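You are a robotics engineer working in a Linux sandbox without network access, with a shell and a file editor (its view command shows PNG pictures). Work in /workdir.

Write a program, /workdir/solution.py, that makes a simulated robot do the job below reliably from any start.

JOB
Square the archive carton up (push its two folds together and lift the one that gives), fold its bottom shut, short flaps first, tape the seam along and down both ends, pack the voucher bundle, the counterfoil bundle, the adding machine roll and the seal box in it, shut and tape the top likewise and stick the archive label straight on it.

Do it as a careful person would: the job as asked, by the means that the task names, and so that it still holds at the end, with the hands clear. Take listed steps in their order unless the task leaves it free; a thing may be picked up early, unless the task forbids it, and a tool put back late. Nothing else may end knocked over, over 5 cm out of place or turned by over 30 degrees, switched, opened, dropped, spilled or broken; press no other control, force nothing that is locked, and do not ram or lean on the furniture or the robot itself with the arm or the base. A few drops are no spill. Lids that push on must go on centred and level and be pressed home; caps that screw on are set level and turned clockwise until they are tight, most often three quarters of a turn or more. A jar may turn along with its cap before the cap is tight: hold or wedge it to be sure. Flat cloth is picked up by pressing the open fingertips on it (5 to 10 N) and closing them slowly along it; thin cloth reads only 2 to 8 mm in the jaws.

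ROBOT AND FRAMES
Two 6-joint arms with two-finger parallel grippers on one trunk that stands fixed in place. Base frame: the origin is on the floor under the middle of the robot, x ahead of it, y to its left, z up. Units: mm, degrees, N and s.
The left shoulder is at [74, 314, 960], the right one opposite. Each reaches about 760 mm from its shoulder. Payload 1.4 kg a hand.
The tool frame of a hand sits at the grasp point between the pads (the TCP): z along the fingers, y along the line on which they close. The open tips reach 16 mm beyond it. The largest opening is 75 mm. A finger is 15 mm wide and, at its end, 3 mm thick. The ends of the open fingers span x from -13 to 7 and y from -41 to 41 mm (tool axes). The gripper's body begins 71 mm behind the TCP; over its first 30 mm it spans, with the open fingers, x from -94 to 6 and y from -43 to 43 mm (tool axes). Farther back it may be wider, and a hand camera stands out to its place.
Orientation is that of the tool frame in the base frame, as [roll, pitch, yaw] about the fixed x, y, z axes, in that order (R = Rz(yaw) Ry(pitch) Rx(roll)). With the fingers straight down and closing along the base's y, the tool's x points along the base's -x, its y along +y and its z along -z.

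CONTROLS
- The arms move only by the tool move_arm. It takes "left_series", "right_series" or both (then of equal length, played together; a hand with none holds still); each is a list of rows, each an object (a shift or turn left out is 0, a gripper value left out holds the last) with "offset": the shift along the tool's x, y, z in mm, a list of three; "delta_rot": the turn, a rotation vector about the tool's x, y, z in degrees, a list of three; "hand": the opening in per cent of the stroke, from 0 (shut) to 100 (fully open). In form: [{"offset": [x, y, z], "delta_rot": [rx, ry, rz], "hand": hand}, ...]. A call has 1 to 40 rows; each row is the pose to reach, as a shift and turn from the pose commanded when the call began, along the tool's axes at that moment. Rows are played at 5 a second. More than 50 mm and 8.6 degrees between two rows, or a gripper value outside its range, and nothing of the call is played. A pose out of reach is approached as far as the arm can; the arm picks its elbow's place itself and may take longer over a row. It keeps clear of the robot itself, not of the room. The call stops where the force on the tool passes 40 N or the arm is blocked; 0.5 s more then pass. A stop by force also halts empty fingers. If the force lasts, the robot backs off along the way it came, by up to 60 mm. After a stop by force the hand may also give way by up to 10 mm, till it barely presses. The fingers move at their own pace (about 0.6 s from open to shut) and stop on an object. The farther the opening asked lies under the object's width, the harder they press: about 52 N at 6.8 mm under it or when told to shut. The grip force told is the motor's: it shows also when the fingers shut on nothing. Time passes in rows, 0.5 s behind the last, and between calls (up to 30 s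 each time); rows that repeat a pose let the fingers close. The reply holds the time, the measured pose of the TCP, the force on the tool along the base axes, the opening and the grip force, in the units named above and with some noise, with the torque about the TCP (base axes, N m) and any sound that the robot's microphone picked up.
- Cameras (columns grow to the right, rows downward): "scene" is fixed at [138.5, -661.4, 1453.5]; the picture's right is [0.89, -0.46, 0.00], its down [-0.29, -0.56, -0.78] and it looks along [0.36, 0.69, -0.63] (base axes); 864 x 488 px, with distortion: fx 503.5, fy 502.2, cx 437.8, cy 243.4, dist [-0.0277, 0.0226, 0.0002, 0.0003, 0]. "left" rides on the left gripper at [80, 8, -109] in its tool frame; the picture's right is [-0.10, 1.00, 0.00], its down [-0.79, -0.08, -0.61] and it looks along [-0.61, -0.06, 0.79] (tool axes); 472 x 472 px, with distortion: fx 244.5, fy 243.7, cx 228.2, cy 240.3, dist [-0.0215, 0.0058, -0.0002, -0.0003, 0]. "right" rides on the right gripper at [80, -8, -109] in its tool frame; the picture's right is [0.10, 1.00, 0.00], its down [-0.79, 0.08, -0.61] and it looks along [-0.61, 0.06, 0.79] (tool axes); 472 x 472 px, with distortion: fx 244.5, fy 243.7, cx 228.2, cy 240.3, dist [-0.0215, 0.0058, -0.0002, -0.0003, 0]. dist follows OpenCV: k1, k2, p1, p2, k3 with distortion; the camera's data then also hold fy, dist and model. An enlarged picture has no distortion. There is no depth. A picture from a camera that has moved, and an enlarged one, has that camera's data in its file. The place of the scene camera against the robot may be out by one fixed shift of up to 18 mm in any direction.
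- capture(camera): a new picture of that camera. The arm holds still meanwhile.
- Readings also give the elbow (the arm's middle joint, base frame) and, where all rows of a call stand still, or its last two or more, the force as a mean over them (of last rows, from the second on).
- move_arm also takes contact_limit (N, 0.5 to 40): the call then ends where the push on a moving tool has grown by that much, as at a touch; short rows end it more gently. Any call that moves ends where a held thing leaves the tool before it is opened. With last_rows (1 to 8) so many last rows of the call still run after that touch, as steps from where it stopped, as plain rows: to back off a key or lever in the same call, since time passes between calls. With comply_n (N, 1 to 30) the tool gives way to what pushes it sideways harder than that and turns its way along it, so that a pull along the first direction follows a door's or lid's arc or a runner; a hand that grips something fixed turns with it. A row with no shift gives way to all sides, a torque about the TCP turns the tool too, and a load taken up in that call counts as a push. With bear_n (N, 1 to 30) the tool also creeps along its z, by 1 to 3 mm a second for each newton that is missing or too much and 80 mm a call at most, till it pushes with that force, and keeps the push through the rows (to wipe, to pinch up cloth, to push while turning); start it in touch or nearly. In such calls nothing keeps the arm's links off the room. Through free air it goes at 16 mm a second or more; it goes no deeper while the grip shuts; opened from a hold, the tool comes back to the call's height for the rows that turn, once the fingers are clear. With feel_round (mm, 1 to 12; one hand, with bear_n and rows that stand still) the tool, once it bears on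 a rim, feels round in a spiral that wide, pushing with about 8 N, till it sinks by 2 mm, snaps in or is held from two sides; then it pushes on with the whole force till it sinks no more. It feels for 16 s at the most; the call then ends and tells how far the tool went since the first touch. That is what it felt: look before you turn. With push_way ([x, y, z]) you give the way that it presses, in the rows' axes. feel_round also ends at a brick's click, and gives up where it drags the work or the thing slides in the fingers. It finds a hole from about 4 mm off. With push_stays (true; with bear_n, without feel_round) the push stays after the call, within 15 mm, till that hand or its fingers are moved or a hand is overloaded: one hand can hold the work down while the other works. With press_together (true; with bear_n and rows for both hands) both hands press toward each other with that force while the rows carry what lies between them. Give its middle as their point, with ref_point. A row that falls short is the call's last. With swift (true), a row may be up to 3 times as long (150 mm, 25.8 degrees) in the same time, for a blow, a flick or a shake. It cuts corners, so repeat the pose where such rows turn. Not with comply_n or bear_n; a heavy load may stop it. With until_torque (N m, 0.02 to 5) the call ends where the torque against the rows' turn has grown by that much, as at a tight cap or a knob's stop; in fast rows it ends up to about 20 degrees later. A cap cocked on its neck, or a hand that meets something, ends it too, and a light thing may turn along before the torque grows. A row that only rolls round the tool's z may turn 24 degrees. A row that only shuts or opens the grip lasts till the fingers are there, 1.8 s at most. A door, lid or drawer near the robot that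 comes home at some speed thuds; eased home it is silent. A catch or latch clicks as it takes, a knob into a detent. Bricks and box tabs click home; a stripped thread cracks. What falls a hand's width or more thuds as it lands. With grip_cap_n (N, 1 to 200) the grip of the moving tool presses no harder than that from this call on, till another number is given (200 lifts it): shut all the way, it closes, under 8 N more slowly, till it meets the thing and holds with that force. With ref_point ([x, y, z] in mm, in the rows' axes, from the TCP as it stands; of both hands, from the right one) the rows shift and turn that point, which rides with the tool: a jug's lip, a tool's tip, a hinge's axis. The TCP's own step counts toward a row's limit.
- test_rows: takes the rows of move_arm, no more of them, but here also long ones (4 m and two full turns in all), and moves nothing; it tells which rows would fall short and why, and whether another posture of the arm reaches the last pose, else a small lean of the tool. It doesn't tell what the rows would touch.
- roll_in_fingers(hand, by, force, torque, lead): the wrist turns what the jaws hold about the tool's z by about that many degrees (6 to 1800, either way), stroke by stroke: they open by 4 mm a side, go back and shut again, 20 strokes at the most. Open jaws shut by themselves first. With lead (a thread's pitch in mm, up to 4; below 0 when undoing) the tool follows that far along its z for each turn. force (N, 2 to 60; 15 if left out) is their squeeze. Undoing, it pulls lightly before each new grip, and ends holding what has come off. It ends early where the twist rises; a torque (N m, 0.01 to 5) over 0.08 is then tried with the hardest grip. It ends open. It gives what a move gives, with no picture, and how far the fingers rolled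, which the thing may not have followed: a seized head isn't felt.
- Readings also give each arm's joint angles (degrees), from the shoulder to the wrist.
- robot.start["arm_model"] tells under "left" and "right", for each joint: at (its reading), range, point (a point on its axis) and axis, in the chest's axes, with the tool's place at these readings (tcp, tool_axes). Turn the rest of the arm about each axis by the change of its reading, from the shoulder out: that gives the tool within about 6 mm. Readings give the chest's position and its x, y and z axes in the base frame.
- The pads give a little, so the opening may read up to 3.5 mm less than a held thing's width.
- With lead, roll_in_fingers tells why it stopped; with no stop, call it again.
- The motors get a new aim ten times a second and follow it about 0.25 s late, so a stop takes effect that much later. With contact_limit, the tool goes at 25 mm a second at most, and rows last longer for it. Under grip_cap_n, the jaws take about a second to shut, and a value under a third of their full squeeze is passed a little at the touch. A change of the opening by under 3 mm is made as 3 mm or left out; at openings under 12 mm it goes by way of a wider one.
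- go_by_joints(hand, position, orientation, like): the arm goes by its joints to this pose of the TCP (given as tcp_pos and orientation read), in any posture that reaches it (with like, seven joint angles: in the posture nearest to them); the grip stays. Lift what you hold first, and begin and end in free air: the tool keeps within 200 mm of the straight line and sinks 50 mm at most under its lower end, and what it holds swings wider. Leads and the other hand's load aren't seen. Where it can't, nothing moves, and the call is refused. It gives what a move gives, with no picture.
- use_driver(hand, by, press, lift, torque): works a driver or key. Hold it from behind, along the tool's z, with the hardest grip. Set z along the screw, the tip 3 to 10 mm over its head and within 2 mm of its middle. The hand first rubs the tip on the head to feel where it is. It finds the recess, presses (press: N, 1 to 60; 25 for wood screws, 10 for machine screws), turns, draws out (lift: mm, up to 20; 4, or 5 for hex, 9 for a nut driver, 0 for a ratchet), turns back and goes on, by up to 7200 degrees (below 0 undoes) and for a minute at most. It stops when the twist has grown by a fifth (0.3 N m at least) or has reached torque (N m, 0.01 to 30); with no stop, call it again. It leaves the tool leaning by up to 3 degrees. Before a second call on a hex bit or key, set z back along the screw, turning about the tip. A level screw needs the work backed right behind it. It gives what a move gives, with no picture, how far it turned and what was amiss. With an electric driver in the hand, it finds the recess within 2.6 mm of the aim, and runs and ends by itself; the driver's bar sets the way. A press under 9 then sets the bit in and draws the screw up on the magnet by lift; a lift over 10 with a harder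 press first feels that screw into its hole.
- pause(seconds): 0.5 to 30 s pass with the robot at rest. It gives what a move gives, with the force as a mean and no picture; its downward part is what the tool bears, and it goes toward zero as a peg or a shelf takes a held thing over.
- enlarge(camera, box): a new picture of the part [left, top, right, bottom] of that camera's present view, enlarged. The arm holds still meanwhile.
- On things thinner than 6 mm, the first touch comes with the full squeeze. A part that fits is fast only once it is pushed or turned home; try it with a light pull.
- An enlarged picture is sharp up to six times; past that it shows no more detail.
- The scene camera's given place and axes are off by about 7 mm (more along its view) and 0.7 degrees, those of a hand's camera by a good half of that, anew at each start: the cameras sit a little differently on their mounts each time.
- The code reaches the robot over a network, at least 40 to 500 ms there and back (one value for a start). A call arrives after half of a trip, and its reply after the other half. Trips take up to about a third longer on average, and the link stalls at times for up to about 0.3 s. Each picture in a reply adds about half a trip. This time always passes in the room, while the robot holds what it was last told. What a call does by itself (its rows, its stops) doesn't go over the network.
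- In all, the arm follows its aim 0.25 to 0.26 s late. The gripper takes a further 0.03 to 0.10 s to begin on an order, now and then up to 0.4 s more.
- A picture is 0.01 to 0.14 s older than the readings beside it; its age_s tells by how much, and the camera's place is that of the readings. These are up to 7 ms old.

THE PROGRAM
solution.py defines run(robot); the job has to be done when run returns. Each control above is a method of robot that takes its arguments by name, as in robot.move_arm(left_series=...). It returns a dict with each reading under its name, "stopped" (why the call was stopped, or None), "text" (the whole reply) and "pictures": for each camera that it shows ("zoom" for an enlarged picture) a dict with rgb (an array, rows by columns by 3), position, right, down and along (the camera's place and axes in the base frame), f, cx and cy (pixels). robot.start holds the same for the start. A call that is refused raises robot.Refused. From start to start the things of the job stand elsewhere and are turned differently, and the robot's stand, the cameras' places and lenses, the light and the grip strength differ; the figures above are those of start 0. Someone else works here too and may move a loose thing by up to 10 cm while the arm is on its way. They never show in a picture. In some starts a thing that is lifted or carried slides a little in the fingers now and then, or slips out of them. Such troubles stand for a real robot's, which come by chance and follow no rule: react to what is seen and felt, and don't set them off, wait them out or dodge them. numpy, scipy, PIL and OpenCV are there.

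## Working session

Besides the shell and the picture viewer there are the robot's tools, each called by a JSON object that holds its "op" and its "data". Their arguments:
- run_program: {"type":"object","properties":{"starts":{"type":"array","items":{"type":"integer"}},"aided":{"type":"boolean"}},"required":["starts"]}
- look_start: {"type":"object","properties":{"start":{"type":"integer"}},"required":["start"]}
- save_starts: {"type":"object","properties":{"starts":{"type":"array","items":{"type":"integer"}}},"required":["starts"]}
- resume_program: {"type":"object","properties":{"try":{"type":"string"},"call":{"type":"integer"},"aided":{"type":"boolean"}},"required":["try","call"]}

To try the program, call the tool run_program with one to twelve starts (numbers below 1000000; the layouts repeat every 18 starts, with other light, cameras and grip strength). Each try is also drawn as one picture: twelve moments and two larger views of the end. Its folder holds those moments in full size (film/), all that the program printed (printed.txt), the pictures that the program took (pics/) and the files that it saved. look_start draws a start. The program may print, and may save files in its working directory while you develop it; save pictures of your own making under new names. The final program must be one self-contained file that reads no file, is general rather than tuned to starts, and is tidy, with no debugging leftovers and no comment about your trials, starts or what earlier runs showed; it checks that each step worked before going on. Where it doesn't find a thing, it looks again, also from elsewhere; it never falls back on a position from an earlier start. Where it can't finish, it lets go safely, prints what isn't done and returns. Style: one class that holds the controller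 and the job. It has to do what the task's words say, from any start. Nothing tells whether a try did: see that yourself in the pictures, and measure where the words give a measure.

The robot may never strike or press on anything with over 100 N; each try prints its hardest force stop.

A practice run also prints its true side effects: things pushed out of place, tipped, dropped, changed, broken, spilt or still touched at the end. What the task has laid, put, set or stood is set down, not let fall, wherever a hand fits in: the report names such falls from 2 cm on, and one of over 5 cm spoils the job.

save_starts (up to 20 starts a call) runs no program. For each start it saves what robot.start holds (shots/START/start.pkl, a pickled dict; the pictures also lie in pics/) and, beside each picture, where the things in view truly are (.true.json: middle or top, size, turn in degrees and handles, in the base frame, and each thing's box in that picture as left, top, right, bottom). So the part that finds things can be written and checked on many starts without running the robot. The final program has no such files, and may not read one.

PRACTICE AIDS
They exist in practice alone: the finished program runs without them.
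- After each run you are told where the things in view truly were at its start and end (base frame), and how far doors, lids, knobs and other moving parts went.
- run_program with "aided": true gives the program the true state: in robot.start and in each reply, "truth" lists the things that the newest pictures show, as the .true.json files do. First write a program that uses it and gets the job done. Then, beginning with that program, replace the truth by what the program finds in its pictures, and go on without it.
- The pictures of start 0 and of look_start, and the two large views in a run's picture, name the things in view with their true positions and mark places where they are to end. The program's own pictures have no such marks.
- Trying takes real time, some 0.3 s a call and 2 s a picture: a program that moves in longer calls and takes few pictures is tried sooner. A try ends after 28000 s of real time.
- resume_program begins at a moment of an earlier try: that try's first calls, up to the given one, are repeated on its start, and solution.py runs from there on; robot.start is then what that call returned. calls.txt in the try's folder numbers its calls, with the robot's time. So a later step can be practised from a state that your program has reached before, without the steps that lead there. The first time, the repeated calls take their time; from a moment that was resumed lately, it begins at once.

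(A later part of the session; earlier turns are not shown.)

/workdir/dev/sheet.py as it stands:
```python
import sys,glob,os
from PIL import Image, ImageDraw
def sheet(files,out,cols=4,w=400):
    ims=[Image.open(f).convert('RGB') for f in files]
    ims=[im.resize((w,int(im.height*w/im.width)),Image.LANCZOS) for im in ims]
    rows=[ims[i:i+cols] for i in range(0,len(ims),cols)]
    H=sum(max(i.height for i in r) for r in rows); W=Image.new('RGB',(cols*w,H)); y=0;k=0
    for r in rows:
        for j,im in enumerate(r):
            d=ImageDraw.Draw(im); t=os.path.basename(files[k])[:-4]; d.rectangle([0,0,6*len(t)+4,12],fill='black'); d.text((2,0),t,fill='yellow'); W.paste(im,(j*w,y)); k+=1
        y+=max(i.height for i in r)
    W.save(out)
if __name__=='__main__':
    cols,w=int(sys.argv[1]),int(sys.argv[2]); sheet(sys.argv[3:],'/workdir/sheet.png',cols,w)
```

```bash
cd /workdir; cat dev/kin.py; cat dev/base.py; cat dev/steps.py
```

```text
import numpy as np, cv2
from scipy.spatial.transform import Rotation as Rot
def rpy(o): return Rot.from_euler('xyz',o,degrees=True).as_matrix()
def rv(v): return cv2.Rodrigues(np.radians(np.asarray(v,float)))[0]
def logr(R):
    v=np.array([R[2,1]-R[1,2],R[0,2]-R[2,0],R[1,0]-R[0,1]])/2; s=np.linalg.norm(v); c=(np.trace(R)-1)/2
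    if c<-0.99: return np.degrees(Rot.from_matrix(R).as_rotvec())
    return np.degrees(v*(np.arctan2(s,c)/s if s>1e-12 else 1))
def T(R,p):
    M=np.eye(4); M[:3,:3]=R; M[:3,3]=p; return M
def inv(M):
    R=M[:3,:3].T; return T(R,-R@M[:3,3])
def cross(a,b): return np.array([a[1]*b[2]-a[2]*b[1],a[2]*b[0]-a[0]*b[2],a[0]*b[1]-a[1]*b[0]])
def small(v): return T(rv(v[:3]),v[3:])
FLEX=np.array([0,.06,.08,.3,.6,0])
class Arm:
    def __init__(s,start,side):
        m=start['arm_model'][side]; k=[0,1,3,4,5,6]
        C=np.array(start['chest position'])
        s.at=np.array(m['at'])[k]; s.rng=np.array(m['range'])[k]
        s.pt=np.array(m['point'])[k]+C; s.ax=np.array(m['axis'])[k]; s.ax/=np.linalg.norm(s.ax,axis=1)[:,None]
        R=np.array(m['tool_axes']).T; u,_,vt=np.linalg.svd(R)
        s.M=T(u@vt,np.array(m['tcp'])+C); s.off=np.zeros(6); s.mount=np.eye(4); s.base=np.zeros(3)
    def frames(s,q):
        G=np.eye(4); out=[]
        for i in range(6):
            R=rv(s.ax[i]*(q[i]-s.at[i])); G=G@T(R,s.pt[i]-R@s.pt[i]); out.append(G)
        return out
    def fk(s,q): return s.frames(q)[-1]@s.M
    def tau(a,q):
        G=a.frames(q); P=lambda i,p:G[i][:3,:3]@p+G[i][:3,3]
        ms=[(1,(a.pt[1]+a.pt[2])/2,1.5),(2,(a.pt[2]+a.pt[3])/2,1.0),(3,(a.pt[3]+a.pt[4])/2,.45),(4,a.pt[5],.4),(5,a.pt[5]+a.M[:3,2]*50,.7)]
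        t=np.zeros(6); mom=np.zeros(3); mass=0
        for l,p,m in ms[::-1]:
            mom=mom+m*P(l,p); mass+=m
            t[l]=cross((mom-mass*P(l,a.pt[l]))/1000,[0,0,-9.81])@(G[l][:3,:3]@a.ax[l])
        return t
    def bend(s,q): return s.off+FLEX*s.tau(q)
    def true(s,q,read): return T(np.eye(3),s.base)@s.fk(q+s.bend(q))@inv(s.fk(q))@read
    def ik(arm,M,q0=None,it=40):
        """motor angles for the true pose M"""
        q=np.array([0,30,70,60,90,0.] if q0 is None else q0,float); P=M[:3,3]-arm.base
        for k in range(it):
            if k<2 or k%3==0: b=arm.bend(q)
            G=arm.frames(q+b); F=G[-1]@arm.M
            e=np.r_[P-F[:3,3],np.radians(logr(M[:3,:3]@F[:3,:3].T))*200]
            if np.linalg.norm(e)<0.05: break
            J=np.zeros((6,6))
            for i in range(6):
                a=G[i][:3,:3]@arm.ax[i]; p=G[i][:3,:3]@arm.pt[i]+G[i][:3,3]
                J[:3,i]=cross(a,F[:3,3]-p); J[3:,i]=a*200
            dq=np.degrees(np.linalg.solve(J.T@J+4*np.eye(6),J.T@e)); dq*=min(1,25/np.abs(dq).max())
            q=np.clip(q+dq,arm.rng[:,0],arm.rng[:,1])
        return q,np.linalg.norm(e)
    def fkt(s,q): return T(np.eye(3),s.base)@s.fk(q+s.bend(q))
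    def margin(s,q): return min((q-s.rng[:,0]).min(),(s.rng[:,1]-q).min())
    def jac(s,q,at=(0,0,0)):
        G=s.frames(q); F=G[-1]@s.M; P=F[:3,:3]@np.array(at,float)+F[:3,3]; J=np.zeros((6,6))
        for i in range(6):
            a=G[i][:3,:3]@s.ax[i]; J[:3,i]=cross(a,P-G[i][:3,:3]@s.pt[i]-G[i][:3,3])/1000; J[3:,i]=a
        return J
    point=(0,0,12); weight=0; com=(0,0,0)
    def lean(s,q,F):
        """extra joint angles that carry the load and push with F"""
        t=s.jac(q,s.point)[:3].T@F
        if s.weight: t=t+s.jac(q,s.com)[2]*s.weight
        return GIVE*t
GIVE=np.degrees(1/np.array([80,80,80,12,10.5,10]))
FINGER=np.array([[2,0,11,4],[0,0,-2,7],[-2,0,-18,9],[-20,0,-16,7],[-4,0,-38,11],[-26,0,-38,11],[-46,0,-38,9],[-70,0,-54,11]],float)
PALM=np.array([[x,y,-77,17] for x in (-77,-43,-9) for y in (-28,0,28)]+[[-44,0,z,30] for z in (-110,-140,-170)]+[[84,0,-120,22],[35,0,-112,12]],float)
def balls(a,q,opening=0):
    G=a.frames(q+a.off); F=G[-1]@a.M; P=lambda i:G[i][:3,:3]@a.pt[i]+G[i][:3,3]
    B=np.vstack([FINGER+np.outer(s*(opening/2+FINGER[:,3]*.6),[0,1,0,0]) for s in (1,-1)]+[PALM]+([a.load] if len(a.load) else []))
    B[:,:3]=B[:,:3]@F[:3,:3].T+F[:3,3]
    B=np.vstack([B,[[*P(4),40],[*(P(4)-40*G[4][:3,:3]@a.ax[4]),38],[*P(3),42]],np.c_[np.linspace(P(2),P(3),6)[:-1],[40]*5],np.c_[np.linspace(P(1),P(2),5)[1:-1],[42]*3]])
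    B[:,:3]+=a.base; return B
Arm.balls=balls; Arm.load=()
def room(B,box):
    M,half=box; d=np.abs((B[:,:3]-M[:3,3])@M[:3,:3])-half
    return np.linalg.norm(np.maximum(d,0),axis=1)+np.minimum(d.max(1),0)-B[:,3]
import numpy as np, pickle, os, sys, time, copy
from kin import *
from vis import *
np.set_printoptions(suppress=True,linewidth=170,precision=1)
SIDES=('left','right')
V=lambda *a: np.array(a,float)
def pose(p,z=(0,0,-1),x=(-1,0,0)):
    z=unit(z); x=np.asarray(x,float); x=unit(x-z*(x@z)); return T(np.c_[x,np.cross(z,x),z],np.asarray(p,float))
def tip(p,z=(0,0,-1),x=(-1,0,0),at=(0,0,16)):
    M=pose(p,z,x); M[:3,3]-=M[:3,:3]@np.array(at,float); return M
def shift(M,d):
    M=M.copy(); M[:3,3]+=d; return M
def local(M,d): return shift(M,M[:3,:3]@np.array(d,float))
def at(M,p): return np.asarray(p,float)@M[:3,:3].T+M[:3,3]
def turn(M,v,about=None):
    c=M[:3,3] if about is None else np.asarray(about,float); R=rv(np.asarray(v,float))
    return T(R,c-R@c)@M
def blend(A,B,t):
    return T(A[:3,:3]@rv(logr(A[:3,:3].T@B[:3,:3])*t),A[:3,3]*(1-t)+B[:3,3]*t)
def gap(A,B):
    return np.linalg.norm(A[:3,3]-B[:3,3]),np.linalg.norm(logr(A[:3,:3].T@B[:3,:3]))
def load(run): return pickle.load(open(f'/workdir/runs/{run}/shots.pkl','rb'))
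class Ctl:
    def __init__(s,robot,resume=None,cal=16):
        s.robot=robot; s.n=0; s.trim={h:np.zeros(6) for h in SIDES}; s.want={h:np.zeros(6) for h in SIDES}; s.logf=open('log.txt','w'); s.truth={}; s.shots=[]
        if resume:
            d=pickle.load(open(f'/workdir/runs/{resume[0]}/state.pkl','rb'))
            s.__dict__.update(d[resume[1]]); s.hist={k:v for k,v in d.items() if k<=resume[1]}
            s.take(robot.start)
        else:
            s.hist={}
            s.arm={h:Arm(robot.start,h) for h in SIDES}; s.scene=np.eye(4)
            if cal is not None:
                C=pickle.load(open(f'/workdir/dev/cal_{cal}.pkl','rb')); s.scene=C['scene']
                for h in SIDES: s.arm[h].__dict__.update(C[h])
            s.read={}; s.q={}; s.force={}; s.open={}; s.torque={}; s.pos={}; s.squeeze={}; s.aim={}; s.goal={}; s.qg={}; s.ff={}
            s.take(robot.start)
            for h in SIDES: s.sync(h)
    def sync(s,h): s.trim[h]=np.zeros(6); s.want[h]=np.zeros(6); s.ff[h]=np.zeros(3); s.qg[h]=s.arm[h].ik(s.pos[h],s.q[h])[0]; s.aim[h]=s.arm[h].fk(s.qg[h]); s.goal[h]=s.pos[h].copy()
    def log(s,*a):
        print(f'[{s.n} t={s.t:.0f}]',*a,file=s.logf,flush=True)
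    def save(s):
        s.hist[s.n]=copy.deepcopy({k:v for k,v in s.__dict__.items() if k not in('robot','logf','hist','shots')})
    def close(s):
        s.save(); pickle.dump(s.hist,open('state.pkl','wb')); pickle.dump(s.shots,open('shots.pkl','wb')); s.log('END')
    def take(s,r):
        for h in SIDES:
            if h+'_tcp_pos' in r:
                s.read[h]=T(rpy(r[h+'_orientation']),r[h+'_tcp_pos']); s.q[h]=np.array(r[h+'_joint angles'])[[0,1,3,4,5,6]]
                s.force[h]=np.array(r.get(h+'_mean force',r[h+'_wrist_force'])); s.open[h]=r[h+'_opening']; s.torque[h]=np.array(r[h+'_wrist_torque']); s.squeeze[h]=r[h+'_finger_force']
                s.pos[h]=s.arm[h].true(s.q[h],s.read[h])
        s.t=r.get('time',getattr(s,'t',0))
        for t in r.get('truth',[]): s.truth[t['name'].replace('archive carton ','')]=dict(t,n=s.n)
    def call(s,name,**kw):
        s.save()
        r=getattr(s.robot,name)(**kw); s.n+=1; s.take(r)
        extra=[l for l in r['text'].split('\n') if not l.startswith(('left_','right_','time','chest','left joints','right joints','taken')) and 'times; it has' not in l and not l.startswith('stops so far')]
        if r['stopped'] or extra: s.log(name,'STOP' if r['stopped'] else '',extra or r['stopped'])
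        return r
    def status(s,tag='',hs=SIDES):
        for h in ([hs] if isinstance(hs,str) else hs):
            s.log(tag,h[0],'p',s.pos[h][:3,3],'lag',s.goal[h][:3,3]-s.pos[h][:3,3],round(gap(s.goal[h],s.pos[h])[1],1),'F',s.force[h],'op',s.open[h],'q',s.q[h].round().astype(int))
    def shot(s,cam,box=None,tag=''):
        r=s.call('capture',camera=cam) if box is None else s.call('enlarge',camera=cam,box=[int(b) for b in box])
        p=dict(r['pictures'][cam if box is None else 'zoom']); p.update(cam=cam,n=s.n,tag=tag,read=copy.deepcopy(s.read),pos=copy.deepcopy(s.pos),q=copy.deepcopy(s.q),truth=r.get('truth'),open=dict(s.open))
        p['C']=camT(p)@s.scene if cam=='scene' else s.arm[cam].true(s.q[cam],camT(p))@s.arm[cam].mount
        s.shots.append(p)
        from PIL import Image
        Image.fromarray(p['rgb']).save(f's{s.n:03d}_{cam}{"_"+tag if tag else ""}.png')
        return p
    def zoom(s,X,r,tag=''):
        p=dict(s.scenecam()); u=proj(p,X)[0]; k=p['f']*r/np.linalg.norm(p['C'][:3,3]-X)
        return s.shot('scene',[max(0,u[0]-k),max(0,u[1]-k*.7),min(864,u[0]+k),min(488,u[1]+k*.7)],tag)
    def scenecam(s):
        if not hasattr(s,'sc'): s.sc={k:v for k,v in s.shot('scene').items() if k!='rgb'}
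        return s.sc
    def move(s,left=None,right=None,speed=200,spin=40,hand=None,hold=0,push=None,least=1,**kw):
        """left/right: a true pose or list of waypoints (same count for both)"""
        way={h:(list(w) if isinstance(w,list) else [w]) for h,w in zip(SIDES,(left,right)) if w is not None}
        n=max(len(w) for w in way.values())
        for w in way.values(): w+= [w[-1]]*(n-len(w))
        rows={h:[] for h in way}; last={h:s.goal[h] for h in way}
        for i in range(n):
            k=max(least,int(np.ceil(max(max(gap(last[h],way[h][i])[0]/min(speed/5,46),gap(last[h],way[h][i])[1]/min(spin/5,8)) for h in way)-1e-6)))
            for h in way:
                rows[h]+=[blend(last[h],way[h][i],(j+1)/k) for j in range(k)]; last[h]=way[h][i]
        for h in way: rows[h]+=[last[h]]*hold
        qs={}
        for h in way:
            q=s.qg[h]; qs[h]=[]; worst=0
            for M in rows[h]:
                q,e=s.arm[h].ik(M,q); qs[h].append(q); worst=max(worst,e)
            cl=min(s.clear(h,q,s.open[h],first=16) for q in qs[h])
            if cl[0]<6: s.log('NEAR',h,cl[1],round(cl[0]))
            if worst>2: raise RuntimeError(f'out of reach {h} {worst:.1f} {q.round()}')
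        N=len(rows[h]); ff={}; tr={}
        dm=999
        for i in range(N):
            A,B=[s.arm[k].balls(qs[k][i] if k in qs else s.qg[k],s.open[k]) for k in SIDES]
            dm=min(dm,(np.linalg.norm(A[:,None,:3]-B[None,:,:3],axis=2)-A[:,3:]-B[:,3]).min())
        if dm<6: s.log('NEAR hands',round(dm))
        for h in way:
            F0=s.ff[h]; F1=np.array(push[h],float) if push and h in push else (F0 if push is not False else np.zeros(3))
            ff[h]=[F0+(F1-F0)*min(1,(i+1)/max(1,N-hold)) for i in range(N)]
            if push is False: s.want[h]=np.zeros(6)
            tr[h]=[s.trim[h]+(s.want[h]-s.trim[h])*min(1,(i+1)/max(1,N-hold)) for i in range(N)]
        seq=[{h:(s.qg[h],s.ff[h],s.trim[h],s.aim[h]) for h in way}]
        cmd=lambda h,q,F,t:(q,F,t,s.arm[h].fk(q+s.arm[h].lean(q,F)+t))
        for i in range(N):
            A=seq[-1]; B={h:cmd(h,qs[h][i],ff[h][i],tr[h][i]) for h in way}
            k=int(np.ceil(max(max(np.array(gap(A[h][3],B[h][3]))/[47,8.1]) for h in way)+1e-9))
            seq+=[{h:cmd(h,*[u+(v-u)*j/k for u,v in zip(A[h][:3],B[h][:3])]) for h in way} for j in range(1,k)]+[B]
        seq=seq[1:]; N=len(seq); step=int(np.ceil(N/np.ceil(N/40)))
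        for a in range(0,N,step):
            arg={}
            for h in way:
                I=inv(s.aim[h]); ser=[]
                for S in seq[a:a+step]:
                    D=I@S[h][3]; row={'offset':D[:3,3].round(3).tolist(),'delta_rot':logr(D[:3,:3]).round(4).tolist()}
                    if hand and h in hand: row['hand']=float(hand[h])
                    ser.append(row)
                arg[h+'_series']=ser
            r=s.call('move_arm',**arg,**kw)
            for h in way:
                if r['stopped']: s.sync(h)
                else: s.qg[h],s.ff[h],s.trim[h],s.aim[h]=seq[a:a+step][-1][h]; s.goal[h]=s.arm[h].fkt(s.qg[h])
            if r['stopped']: break
        return r
    def firm(s,h,n=None,gain=.8):
        a=s.arm[h]; e=s.qg[h]-s.q[h]
        if n is not None:
            j=np.asarray(n,float)@a.jac(s.q[h],a.point)[:3]; e=e-GIVE*j*(j@e)/(j@(GIVE*j))
        s.want[h]=np.clip(s.trim[h]+gain*e,-GIVE*[8,8,8,2,2,2],GIVE*[8,8,8,2,2,2])
    def jpath(s,h,M,n=6,frm=None):
        a=s.arm[h]; q0=s.qg[h] if frm is None else a.ik(frm,s.qg[h])[0]; q1,e=a.ik(M,q0)
        if e>1: q1,e=a.ik(M)
        if e>1: raise RuntimeError(f'unreachable {h} {M[:3,3]} {e:.1f} {q1.round()}')
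        return [a.fkt(q0+(q1-q0)*(i+1)/n) for i in range(n)]
    def box(s,name,c,size,yaw=0): s.__dict__.setdefault('boxes',{})[name]=(T(rv([0,0,yaw]),V(*c)),V(*size)/2)
    def clear(s,h,q,op,other=None,first=0):
        B=s.arm[h].balls(q,op)[first:]; d={k:room(B,b).min() for k,b in getattr(s,'boxes',{}).items()}
        if other is not None: d['arm']=(np.linalg.norm(B[:,None,:3]-other[None,:,:3],axis=2)-B[:,3:]-other[:,3]).min()
        k=min(d,key=d.get,default=None); return (d[k],k) if k else (999,'')
    def solve(s,h,M):
        a=s.arm[h]
        for q0 in (s.qg[h],None,[0,40,90,0,90,90],[0,40,90,0,90,-90]):
            q,e=a.ik(M,q0)
            if e<1: return q
        raise RuntimeError(f'unreachable {h} {M[:3,3]} {e:.1f} {q.round()}')
    def route(s,h,q1,op,other,want=18):
        a=s.arm[h]; q0=s.qg[h]; rng=np.random.default_rng(0); c0,c1=s.clear(h,q0,op,other)[0],s.clear(h,q1,op,other)[0]
        P0,P1=a.fkt(q0),a.fkt(q1)
        def ok(way):
            for u,v in zip(way,way[1:]):
                n=int(np.abs(v-u).max()/3)+2
                for q in np.linspace(u,v,n)[1:]:
                    need=min(want,c0-1+np.abs(q-q0).max()*.5,c1-1+np.abs(q-q1).max()*.5)
                    if s.clear(h,q,op,other)[0]<need: return False
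            return True
        def cands():
            yield []
            for d in (40,80,130,190):
                ups=[a.ik(shift(P,(-d*.2,0,d)),q)[0] for P,q in ((P0,q0),(P1,q1))]; backs=[a.ik(local(P,(0,0,-d*.6)),q)[0] for P,q in ((P0,q0),(P1,q1))]
                yield ups[:1]; yield ups[1:]; yield ups; yield [backs[0],ups[1]]; yield [ups[0],backs[1]]; yield backs
            for i in range(300):
                yield [np.clip(q+rng.normal(0,1,6)*[15,25,25,25,20,15]*rng.uniform(.3,1.5),a.rng[:,0]+3,a.rng[:,1]-3) for q in (q0,q1)]
        for via in cands():
            if ok([q0,*via,q1]): return [q0,*via,q1]
        raise RuntimeError(f'no route {h} {c0:.0f} {c1:.0f} {s.clear(h,q0,op,other)} {s.clear(h,q1,op,other)}')
    def go(s,left=None,right=None,**kw):
        way={}; end={h:s.qg[h] if M is None else s.solve(h,M) for h,M in zip(SIDES,(left,right))}
        for h,o,M in (('left','right',left),('right','left',right)):
            if M is None: continue
            other=np.vstack([s.arm[o].balls(q,s.open[o]) for q in ((s.qg[o],) if left is None or right is None else (end[o],))])
            R=np.array(s.route(h,end[h],max(s.open[h],kw.get('hand',{}).get(h,0)*.75),other))
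            L=np.r_[0,np.cumsum(np.abs(np.diff(R,axis=0)).max(1)+1e-6)]
            way[h]=[s.arm[h].fkt(V(*[np.interp(t,L,r) for r in R.T])) for t in np.linspace(0,L[-1],13)[1:]]
        return s.move(**way,**kw)
    def settle(s,*hs):
        g={h:s.goal[h].copy() for h in hs}
        for h in hs: s.sync(h)
        s.move(**g)
    def grip(s,h,v,**kw):
        return s.call('move_arm',**{h+'_series':[{'hand':float(v)}]},**kw)
    def angles(s,tag=''):
        t=s.truth.get('archive carton',{})
        s.log(tag,'carton',t.get('centre'),t.get('yaw'),t.get('tilt'),t.get('n'),' '.join(k.replace(' flap','').replace(' bottom','B').replace(' top','T').replace(' wall','W')+'=%d'%v['now']+('' if v['n']==s.n else '?') for k,v in sorted(s.truth.items()) if 'now' in v and 'drawer' not in k))
    def now(s,k): return s.truth.get(k,{}).get('now',0)
    def look(s,X,cam,up,h):
        """tool pose which puts the hand camera at cam, with X in the upper middle of its picture"""
        z=unit(np.asarray(X,float)-cam); x=np.asarray(up,float); x=unit(x-z*(x@z))
        M=pose((0,0,0),z,x)@T(rv([0,14,0]),np.zeros(3)); M[:3,3]=cam-M[:3,:3]@V(80,0,-109); return M

class Fake:
    """dry run: perfect arms, blank pictures"""
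    def __init__(s,start=16,resume=None):
        s.start=pickle.load(open(f'/workdir/shots/{start}/start.pkl','rb')); s.pics=s.start['pictures']; s.arm={h:Arm(s.start,h) for h in SIDES}
        s.q={h:s.arm[h].at.copy() for h in SIDES}; s.op={h:75 for h in SIDES}; s.t=0
        if resume:
            d=pickle.load(open(f'/workdir/runs/{resume[0]}/state.pkl','rb'))[resume[1]]; s.q=dict(d['qg']); s.op=dict(d['open']); s.start=s.rep()
    def rep(s):
        r={'stopped':None,'text':'time','time':s.t,'pictures':{}}
        for h in SIDES:
            M=s.arm[h].fk(s.q[h]); q=s.q[h]
            r.update({h+'_tcp_pos':M[:3,3],h+'_orientation':Rot.from_matrix(M[:3,:3]).as_euler('xyz',degrees=True),h+'_joint angles':np.insert(q,2,0),h+'_wrist_force':[0,0,0],h+'_wrist_torque':[0,0,0],h+'_opening':s.op[h],h+'_finger_force':0})
        return r
    def move_arm(s,**kw):
        for h in SIDES:
            if h+'_series' in kw:
                a=s.arm[h]; M0=a.fk(s.q[h]); a.bend=lambda q:np.zeros(6)
                prev=M0
                for row in kw[h+'_series']:
                    cur=M0@T(rv(row.get('delta_rot',[0,0,0])),row.get('offset',[0,0,0])); g=gap(prev,cur); prev=cur; assert g[0]<=50 and g[1]<=8.6,g
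                    s.q[h]=a.ik(M0@T(rv(row.get('delta_rot',[0,0,0])),row.get('offset',[0,0,0])),s.q[h])[0]; s.op[h]=row.get('hand',s.op[h]/.75)*.75
                n=len(kw[h+'_series'])
        s.t+=n/5+.8
        return s.rep()
    def pause(s,**k): return s.rep()
    def capture(s,camera): return {'stopped':None,'text':'taken','pictures':{camera:s.pics[camera]}}
    def enlarge(s,camera,box): return {'stopped':None,'text':'taken','pictures':{'zoom':s.pics[camera]}}
from base import *
SG={'left':1,'right':-1}
def square(c):
    def R(p,psi=0,t=2,o=.15,d=12):
        r=np.radians(psi); k=(-(2+d)*np.sin(r),(3+.29*d)*np.cos(r),14-d)
        return turn(tip(p,(o,0,-1),(-np.cos(r),-np.sin(r),0),k),(-t,0,0),p)
    def L(p,t=30,w=3): return turn(tip(p,(0.1,0,-1),(-1,0,0),(3,w,15)),(-t,0,0),p)
    def arc(a):
        r=np.radians(a); K=V(480,-116,753)+153*V(0,-np.cos(r),np.sin(r))+V(0,0,3)
        return R(K,np.interp(a,[35,70],[0,85]),np.interp(a,[14,60,85,110,150],[2,2,14,14,0]),.15+a/400,np.interp(a,[14,45,90,150],[11,16,20,20]))
    c.go(left=L((480,120,900)),right=R((480,-286,900)),hand={'left':0,'right':0})
    c.move(left=[L((480,120,770)),L((480,120,750))],right=[R((480,-286,780)),R((480,-286,762))])
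    c.move(left=L((480,107,750)),right=R((480,-272,762)),speed=25,push={'left':(0,-5,-1),'right':(0,5,0)},hold=3)
    c.move(right=R((480,-268,797)),speed=25)
    c.move(left=c.goal['left'],right=c.goal['right'],push={'left':(0,-26,-1),'right':(0,26,-2)},least=10)
    last=14
    for a,H,Vv in ((25,14,4),(40,9,4),(70,6,8),(88,3.5,14)):
        c.move(left=c.goal['left'],right=[arc(x) for x in np.linspace(last,a,4)[1:]],speed=70,push={'left':(0,-H*.6,-1),'right':(0,H,-Vv)}); last=a
    c.move(left=[L((480,125,760)),L((470,190,900))],push=False)
    c.go(left=tip((400,280,950),(.3,0,-1)))
    for a,H,Vv in ((100,1,13),(115,0,7),(132,0,6)):
        c.move(right=[arc(x) for x in np.linspace(last,a,4)[1:]],speed=70,push={'right':(0,H,-Vv)}); last=a
    c.status(a,'right'); c.angles(); c.call('pause',seconds=6)
    c.move(right=[arc(x) for x in (115,100)]+[shift(arc(90),(0,-30,30))],speed=80,push=False); c.angles('free')
def clamp(h,C,pitch,out=0,g=29,yaw=0):
    R=rv([0,0,yaw]); n=R@V(0,-SG[h],0); f=np.radians(pitch); p=R@V(np.sin(f),0,-np.cos(f)); g=np.radians(g)
    return tip(V(*C)-n*(112+out),np.cos(g)*n+np.sin(g)*p,np.sin(g)*n-np.cos(g)*p,(7,0,14))
def both(f): return {h:f(h) for h in SIDES}
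def cen(c,d=(477,0)): return V(*c.truth.get('archive carton',{'centre':d})['centre'][:2],0)
def shortflap(h,C,a,zh,r=52,lean=30):
    s=SG[h]; a=np.radians(a); l=np.radians(lean); p=C+V(0,s*(111.5-r*np.sin(a)+3*np.cos(a)),zh+r*np.cos(a)+3*np.sin(a))
    return tip(p,(.2,-s*np.sin(l),-np.cos(l)),(0,s,0),(0,0,14))
def pinch(h,P,pitch,psi=15,yaw=0):
    """tool pinching a long flap at P; flap runs along y, pitch 90 = lying, 0 = upright"""
    s=SG[h]; f=np.radians(pitch); a=V(np.sin(f),0,-np.cos(f)); b=V(0,s,0); p=np.radians(psi); R=rv([0,0,yaw])
    return pose(P,R@(np.cos(p)*a-np.sin(p)*b),R@(np.sin(p)*a+np.cos(p)*b))
def room16(c):
    c.box('table',(725,0,700),(800,2000,100)); c.box('deck',(0,0,790),(300,1000,200)); c.box('feeder',(439,-400,799),(120,118,76))
    c.box('gun',(550,-490,790),(120,340,60)); c.box('leaflet',(690,0,850),(100,400,200))
    c.box('goods',(495,275,775),(240,150,50),-9)
def flap(C,n,half,zh,a,r,side=0):
    """point on a flap's outer face and its inward normal; n = outward wall normal"""
    a=np.radians(a); n=V(*n); out=n*np.cos(a)+V(0,0,np.sin(a)); up=V(0,0,np.cos(a))-n*np.sin(a)
    return C+n*half+V(0,0,zh)+up*r+out*2.5+side*V(-n[1],n[0],0),-out
def hinge(a,k=.007,f=.09): return f+k*min(a,40)
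def gunpose(C,psi,s,z,lam):
    return T(rv([0,0,psi]),C)@T(rv([-lam,0,0])@np.array([[0,0,-1],[0,-1,0],[-1,0,0.]]),(0,s,z))
def grasp(beta=0,u=-193): b=np.radians(beta); return pose((u,32,4),(np.sin(b),0,-np.cos(b)),(1,0,0))
def view(c,h,X,cam,spread=40,want=20):
    """reachable, clear tool pose whose camera stands near cam and sees X in the free half of its picture"""
    rng=np.random.default_rng(1); o='left' if h=='right' else 'right'; other=c.arm[o].balls(c.qg[o],c.open[o]); best=None
    for i in range(250):
        p=V(*cam)+rng.normal(0,spread,3); up=rng.normal(0,1,3)
        z=unit(X-p); x=unit(up-z*(up@z)); M=pose((0,0,0),z,x)@T(rv([0,rng.uniform(5,25),0]),np.zeros(3)); M[:3,3]=p-M[:3,:3]@V(80,0,-109)
        d=np.linalg.norm(p-V(*cam))
        if best and d>best[0]: continue
        q,e=c.arm[h].ik(M,it=15)
        if e<1 and c.arm[h].margin(q)>4 and c.clear(h,q,c.open[h],other)[0]>want: best=(d,M)
    return best[1]
```

```bash
cd /workdir; cat solution.py; cat runs/046_start16/solution.py; cat runs/044_start16/solution.py; cat dev/vis.py; cat dev/res.sh; cat dev/dry.py; ls runs/008_start16 runs/049_start16
```

```text
import sys
sys.path.insert(0,'/workdir/dev')
from steps import *
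RES=('047_start16',96)
def run(robot):
    c=Ctl(robot,RES)
    try:
        X=V(418,85,890); C=V(418,-27,0); GT=grasp()
        def see(t):
            p=c.shot('left'); u=proj(p,X)[0]; os.remove(f's{c.n:03d}_left.png'); c.shot('left',np.clip([u[0]-50,u[1]-50,u[0]+50,u[1]+50],0,472),t)
        def to(s,z,lam):
            c.firm('right'); c.move(right=gunpose(C,0,s,z,lam)@GT,speed=30,spin=12,least=3)
            M=c.pos['right']@inv(GT); c.log((s,z,lam),'roller',M[:3,3]-C,'u',M[:3,0]*57.3,'F',c.force['right']); c.angles(); see(str(lam))
        to(118,862,38); to(119,860,30); to(121,860,24); to(123,862,17); to(140,858,17); c.zoom(X,100,'end')
    finally: c.close()
import sys
sys.path.insert(0,'/workdir/dev')
from steps import *
RES=('044_start16',81)
def run(robot):
    c=Ctl(robot,RES)
    try:
        C=V(418,-27,0); GT=grasp()
        G=lambda s,z,lam:gunpose(C,0,s,z,lam)@GT
        def st(t):
            M=c.pos['right']@inv(GT); c.log(t,'roller',M[:3,3]-C,'u',M[:3,0]*57.3,'F',c.force['right'])
        def to(s,z,lam,F,n,**k):
            c.firm('right',n); c.move(right=G(s,z,lam),speed=40,spin=20,push={'right':F},least=3,**k); st((s,z,lam))
        Y,Z=(0,1,0),(0,0,1)
        to(-5,931,0,(0,1.5,-7),Z)
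        c.move(left=shift(c.goal['left'],(0,40,40)),push={'left':(0,0,0)}); c.angles()
        c.go(left=tip((330,480,960),(.3,.1,-1))); c.angles()
        for s,lam in ((25,8),(55,18),(85,30),(108,42)): to(s,931,lam,(0,1.5,-7),Z)
        c.angles(); c.zoom(C+V(0,60,900),150,'top')
        to(118,929,48,(0,0,-3),None); c.angles()
        for z in (915,897,880,865): to(123,z,52,(0,0,-1.5),Y); c.angles()
        c.zoom(C+V(0,110,890),110,'wall')
    finally: c.close()
import sys
sys.path.insert(0,'/workdir/dev')
from steps import *
RES=('043_start16',69)
def run(robot):
    c=Ctl(robot,RES)
    try:
        C=V(418,-27,0); GT=grasp()
        G=lambda s,z,lam:gunpose(C+V(4,0,0),0,s,z,lam)@GT
        def st(t):
            M=c.pos['right']@inv(GT); c.log(t,'roller',M[:3,3]-C,'u',M[:3,0]*57.3,'F',c.force['right'],'trim',c.trim['right'])
        def to(s,z,lam,F,n,**k):
            c.firm('right',n); c.move(right=G(s,z,lam),speed=40,push={'right':F},least=3,**k); st((s,z,lam))
        Y,Z=(0,1,0),(0,0,1)
        to(-140,868,-8,(0,0,0),None); to(-135,868,-8,(0,0,0),None); to(-124,868,-8,(0,4,0),None)
        for z in (885,902,918): to(-124,z,-8,(0,4,0),Y)
        to(-120,932,-4,(0,1.5,0),Y); to(-105,934,0,(0,1.5,-1),None); to(-95,931,0,(0,1.5,-6),None); c.angles()
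        for s in (-65,-35): to(s,931,0,(0,1.5,-6),Z)
        c.angles(); c.zoom(C+V(0,-100,900),120,'top')
    finally: c.close()
import numpy as np, cv2
from kin import *
from scipy.ndimage import map_coordinates
def unit(v):
    v=np.asarray(v,float); return v/np.linalg.norm(v)
def camT(p):
    R=np.c_[p['right'],p['down'],p['along']]; u,_,vt=np.linalg.svd(R); return T(u@vt,p['position'])
def proj(p,X):
    C=p['C']; Y=(np.asarray(X,float).reshape(-1,3)-C[:3,3])@C[:3,:3]; z=np.maximum(Y[:,2],1e-3); x=np.clip(Y[:,0]/z,-3,3); y=np.clip(Y[:,1]/z,-3,3)
    k1,k2,p1,p2,_=p.get('dist',np.zeros(5)); r=x*x+y*y; g=1+k1*r+k2*r*r
    return np.c_[p['cx']+p['f']*(x*g+2*p1*x*y+p2*(r+2*x*x)),p['cy']+p.get('fy',p['f'])*(y*g+p1*(r+2*y*y)+2*p2*x*y)]
def rays(p,uv):
    K=np.array([[p['f'],0,p['cx']],[0,p.get('fy',p['f']),p['cy']],[0,0,1.]])
    n=cv2.undistortPoints(np.asarray(uv,float).reshape(-1,1,2),K,np.asarray(p.get('dist',np.zeros(5)),float)).reshape(-1,2)
    d=np.c_[n,np.ones(len(n))]@p['C'][:3,:3].T; return d/np.linalg.norm(d,axis=1)[:,None]
def onz(p,uv,z):
    d=rays(p,uv); o=p['C'][:3,3]; return o+d*((z-o[2])/d[:,2])[:,None]
def tri(obs):
    A=np.zeros((3,3)); b=np.zeros(3)
    for p,uv in obs:
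        d=rays(p,uv)[0]; P=np.eye(3)-np.outer(d,d); A+=P; b+=P@p['C'][:3,3]
    X=np.linalg.solve(A,b); return X,[np.linalg.norm(proj(p,X)[0]-uv).round(1) for p,uv in obs]
def ortho(p,O,U,V,res=1.):
    """picture of the plane patch O + a U + b V"""
    nu,nv=int(np.linalg.norm(U)/res),int(np.linalg.norm(V)/res)
    a,b=np.meshgrid(np.arange(nu)*res,np.arange(nv)*res)
    X=np.asarray(O,float)+a[...,None]*unit(U)+b[...,None]*unit(V); uv=proj(p,X).reshape(nv,nu,2).astype(np.float32)
    return cv2.remap(p['rgb'],uv[...,0],uv[...,1],cv2.INTER_CUBIC)
def draw(p,polys,k=2,closed=True,col=(255,0,255)):
    im=cv2.resize(p['rgb'],None,fx=k,fy=k,interpolation=cv2.INTER_CUBIC)
    for P_ in polys:
        P_=np.asarray(P_,float).reshape(-1,3)
        X=np.concatenate([np.linspace(P_[i],P_[(i+1)%len(P_)],30) for i in range(len(P_))]); ok=((X-p['C'][:3,3])@p['C'][:3,2])>20
        for u in proj(p,X)[ok]:
            if abs(u).max()<2000: cv2.circle(im,(int(round(u[0]*k+(k-1)/2)),int(round(u[1]*k+(k-1)/2))),1 if len(P_)>1 else 3,col,-1)
    return im
def show(ims,cols=2,out='/workdir/sheet.png',w=None):
    if w: ims=[cv2.resize(i,(w,int(i.shape[0]*w/i.shape[1])),interpolation=cv2.INTER_AREA) for i in ims]
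    H=max(i.shape[0] for i in ims); W=max(i.shape[1] for i in ims)
    ims=[np.pad(i,((0,H-i.shape[0]),(0,W-i.shape[1]),(0,0))) for i in ims]
    while len(ims)%cols: ims.append(ims[0]*0)
    cv2.imwrite(out,np.vstack([np.hstack(ims[i:i+cols]) for i in range(0,len(ims),cols)])[:,:,::-1])
def fit_edges(views,model,x,sig,ranges=(8,4,2.5),step=6):
    """model(x): array n,2,3 of segments with the bright side on the left seen from above"""
    x=np.array(x,float); x0=x.copy(); S0=model(x); ts=[(i,t) for i,s in enumerate(S0) for t in np.linspace(.1,.9,max(2,int(np.linalg.norm(s[1]-s[0])/step)))]
    I=np.array([a for a,_ in ts]); t=np.array([b for _,b in ts])[:,None]
    def pts(x,dt=0): S=model(x); return S[I,0]*(1-t-dt)+S[I,1]*(t+dt)
    for rg in ranges:
        obs=[]
        for p in views:
            g=cv2.GaussianBlur(p['rgb'].astype(np.float32).mean(2),(0,0),.7); u=proj(p,pts(x)); d=proj(p,pts(x,.01))-u; d/=np.linalg.norm(d,axis=1)[:,None]+1e-9; n=np.c_[d[:,1],-d[:,0]]
            ok=(u[:,0]>10)&(u[:,0]<g.shape[1]-10)&(u[:,1]>10)&(u[:,1]<(g.shape[0]-10 if p['cam']=='scene' else 210))
            k=np.arange(-rg,rg+.01,.25); q=u[:,None]+n[:,None]*k[None,:,None]
            pr=map_coordinates(g,[q[...,1],q[...,0]],order=1); gr=np.gradient(pr,axis=1)*4; gr=cv2.GaussianBlur(gr,(9,1),2); b=gr.argmax(1); ok&=(gr.max(1)>10)&(b>0)&(b<len(k)-1)
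            obs.append((ok,u+n*k[b][:,None],n))
        def res(x):
            X=pts(x); return np.concatenate([((proj(p,X)-e)*n).sum(1)[ok] for p,(ok,e,n) in zip(views,obs)])
        for it in range(4):
            r=res(x); w=1/(1+(r/(rg/4))**2); J=np.array([(res(x+1e-3*e)-r)/1e-3 for e in np.eye(len(x))]).T
            x=x-np.linalg.solve((J*w[:,None]).T@J+np.diag(1/np.array(sig)**2),J.T@(w*r)+(x-x0)/np.array(sig)**2)
    return x,len(r),np.median(abs(r))
def grid(p,M,u,v,w,ur,vr,res=.4,step=20):
    """ortho picture in frame M: axes u, v (indices), third coordinate w; with a labelled grid"""
    k=3-u-v; O=np.zeros(3); O[u]=ur[0]; O[v]=vr[0]; O[k]=w
    im=ortho(p,M[:3,:3]@O+M[:3,3],M[:3,u]*(ur[1]-ur[0]),M[:3,v]*(vr[1]-vr[0]),res)
    im=(255*(im/255.)**.7).astype(np.uint8); ov=im.copy()
    su,sv=np.sign(ur[1]-ur[0]),np.sign(vr[1]-vr[0])
    for a in range(-1000,1300,step):
        x=int((a-ur[0])*su/res); y=int((a-vr[0])*sv/res)
        cv2.line(ov,(x,0),(x,9999),(0,255,255),1); cv2.line(ov,(0,y),(9999,y),(0,255,255),1)
    im=cv2.addWeighted(im,.75,ov,.25,0)
    for a in range(-1000,1300,step):
        x=int((a-ur[0])*su/res); y=int((a-vr[0])*sv/res)
        cv2.putText(im,str(a),(x+2,11),0,.38,(255,255,0),1); cv2.putText(im,str(a),(0,y-2),0,.38,(255,255,0),1)
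    return im
#!/bin/bash
# newest run: log + sheet. args: cols width [grep pattern]
d=$(ls -dt /workdir/runs/*/ | head -1); cd $d; echo $d; grep -E "${3:-.}" log.txt | sed 's/ q \[.*//; s/  */ /g' | cut -c1-190
rm -f /workdir/sheet.png; f=$(ls s[0-9]*.png 2>/dev/null | grep -v s001_scene); [ -n "$f" ] && python3 /workdir/dev/sheet.py ${1:-3} ${2:-480} $f
import sys,os,importlib.util
os.makedirs('/tmp/dry',exist_ok=True); os.chdir('/tmp/dry'); sys.path.insert(0,'/workdir/dev')
from base import *
sp=importlib.util.spec_from_file_location('sol','/workdir/solution.py'); m=importlib.util.module_from_spec(sp); sp.loader.exec_module(m)
try: m.run(Fake(16,getattr(m,'RES',None)))
finally:
    if len(sys.argv)>1: print(open('log.txt').read())
print('dry ok')
runs/008_start16:
calls.txt
film
film.png
log.txt
pics
printed.txt
s001_scene.png
s004_scene_open0.png
s006_scene_shut.png
s009_scene_open1.png
s011_scene_open2.png
s013_scene_gun.png
s015_right.png
s016_right.png
s018_right.png
s019_right.png
s021_right.png
s022_right.png
shots.pkl
solution.py
state.pkl

runs/049_start16:
calls.txt
film
film.png
log.txt
pics
printed.txt
s099_left_38.png
s102_left_30.png
s105_left_24.png
s108_left_17.png
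s111_left_17.png
s112_scene_end.png
shots.pkl
solution.py
state.pkl
```

View /workdir/start0/pics/000_scene.png

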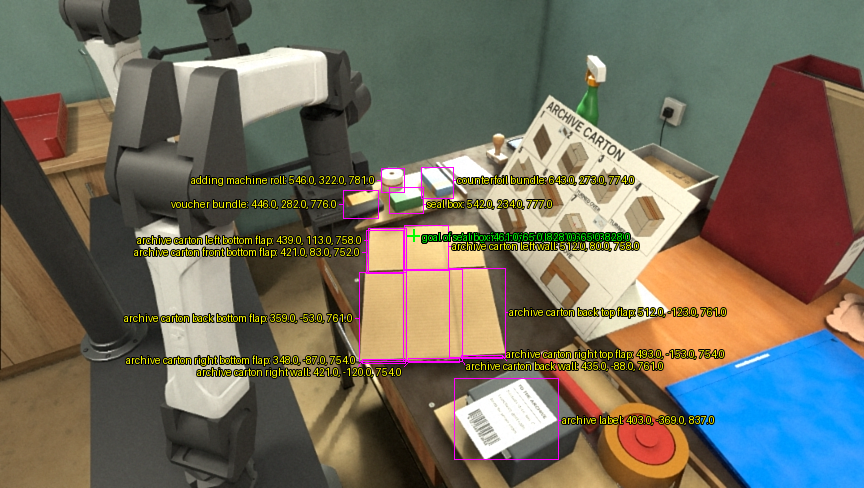

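```bash
cd /workdir; python3 dev/sheet.py 3 520 runs/008_start16/s013_scene_gun.png runs/008_start16/s015_right.png runs/008_start16/s016_right.png runs/008_start16/s018_right.png runs/008_start16/s019_right.png runs/008_start16/s021_right.png; ls runs/00[0-9]*/ | grep -i -E "leaf|card"
```

```text
(no output)
```

View /workdir/sheet.png

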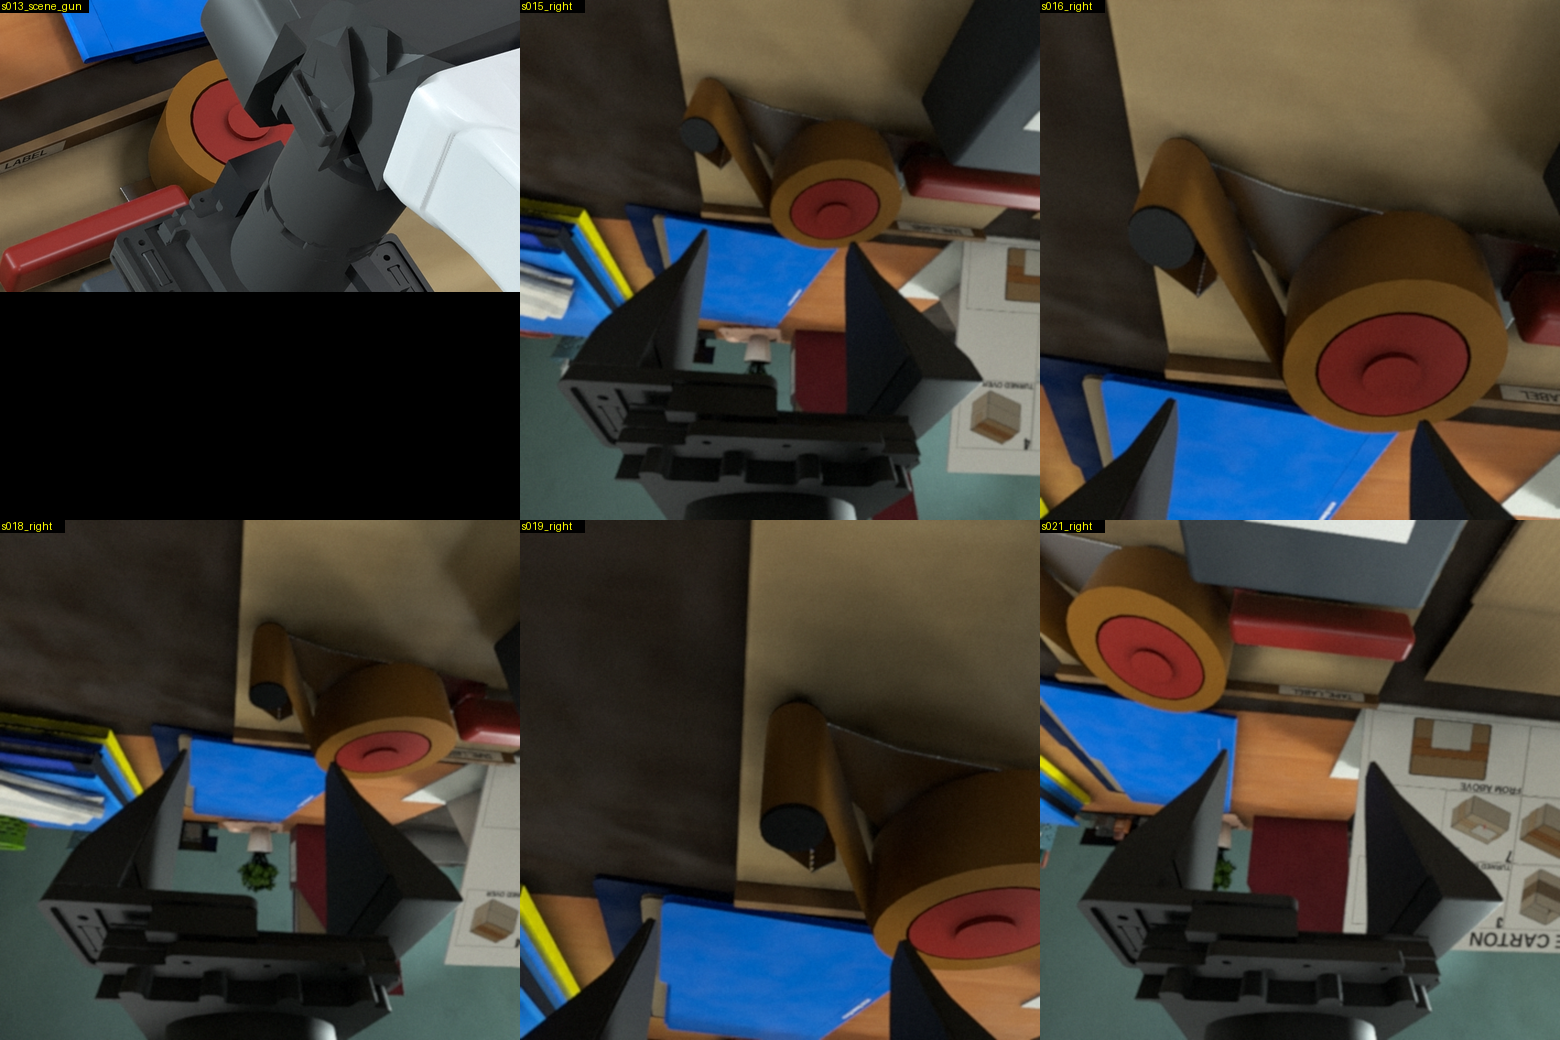

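```bash
cd /workdir; bash dev/res.sh 3 520; cat runs/049_start16/printed.txt | tail -5
```

```text
/workdir/runs/049_start16/
[97 t=266] (118, 862, 38) roller [ -2.7 112.2 862.9] u [ -0.5 -36.5 -44.2] F [ 0.4 1.5 -4. ]
[97 t=266] carton [341.0, -42.0, 871.0] -88.0 90 97 backB=90 backT=0? backW=92 frontB=90 frontT=1 leftB=91 leftT=0 leftW=87 rightB=90? rightT=0? rightW=87?
[100 t=270] (119, 860, 30) roller [ -0.1 117.4 861.9] u [ 0.1 -29.1 -49.3] F [ 1.2 4.2 -3.8]
[100 t=270] carton [341.0, -43.0, 871.0] -88.0 90 100 backB=90 backT=0? backW=92 frontB=90 frontT=1? leftB=91 leftT=0 leftW=87 rightB=90 rightT=0? rightW=87?
[103 t=272] (121, 860, 24) roller [ 0.1 119.1 860.2] u [ 0.2 -23.6 -52.2] F [ 0.9 3.8 -3.4]
[103 t=272] carton [341.0, -51.0, 871.0] -88.0 90 103 backB=90 backT=0? backW=92 frontB=90 frontT=1? leftB=91 leftT=0 leftW=87 rightB=90 rightT=0? rightW=87?
[106 t=276] (123, 862, 17) roller [ -0.2 122.5 862.4] u [ 0. -16.9 -54.7] F [ 1.9 4.1 -4.1]
[106 t=276] carton [341.0, -57.0, 871.0] -87.0 90 106 backB=90 backT=0? backW=92 frontB=90 frontT=1? leftB=91 leftT=0 leftW=87 rightB=90 rightT=0? rightW=87?
[109 t=278] (140, 858, 17) roller [ 0.6 132.2 859. ] u [ -0.2 -17.2 -54.7] F [-2.2 -4.2 -4.5]
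[109 t=278] carton [341.0, -57.0, 871.0] -87.0 90 109 backB=90 backT=0? backW=92 frontB=90 frontT=1? leftB=91 leftT=0 leftW=87 rightB=90 rightT=0? rightW=87?
[112 t=278] END
```

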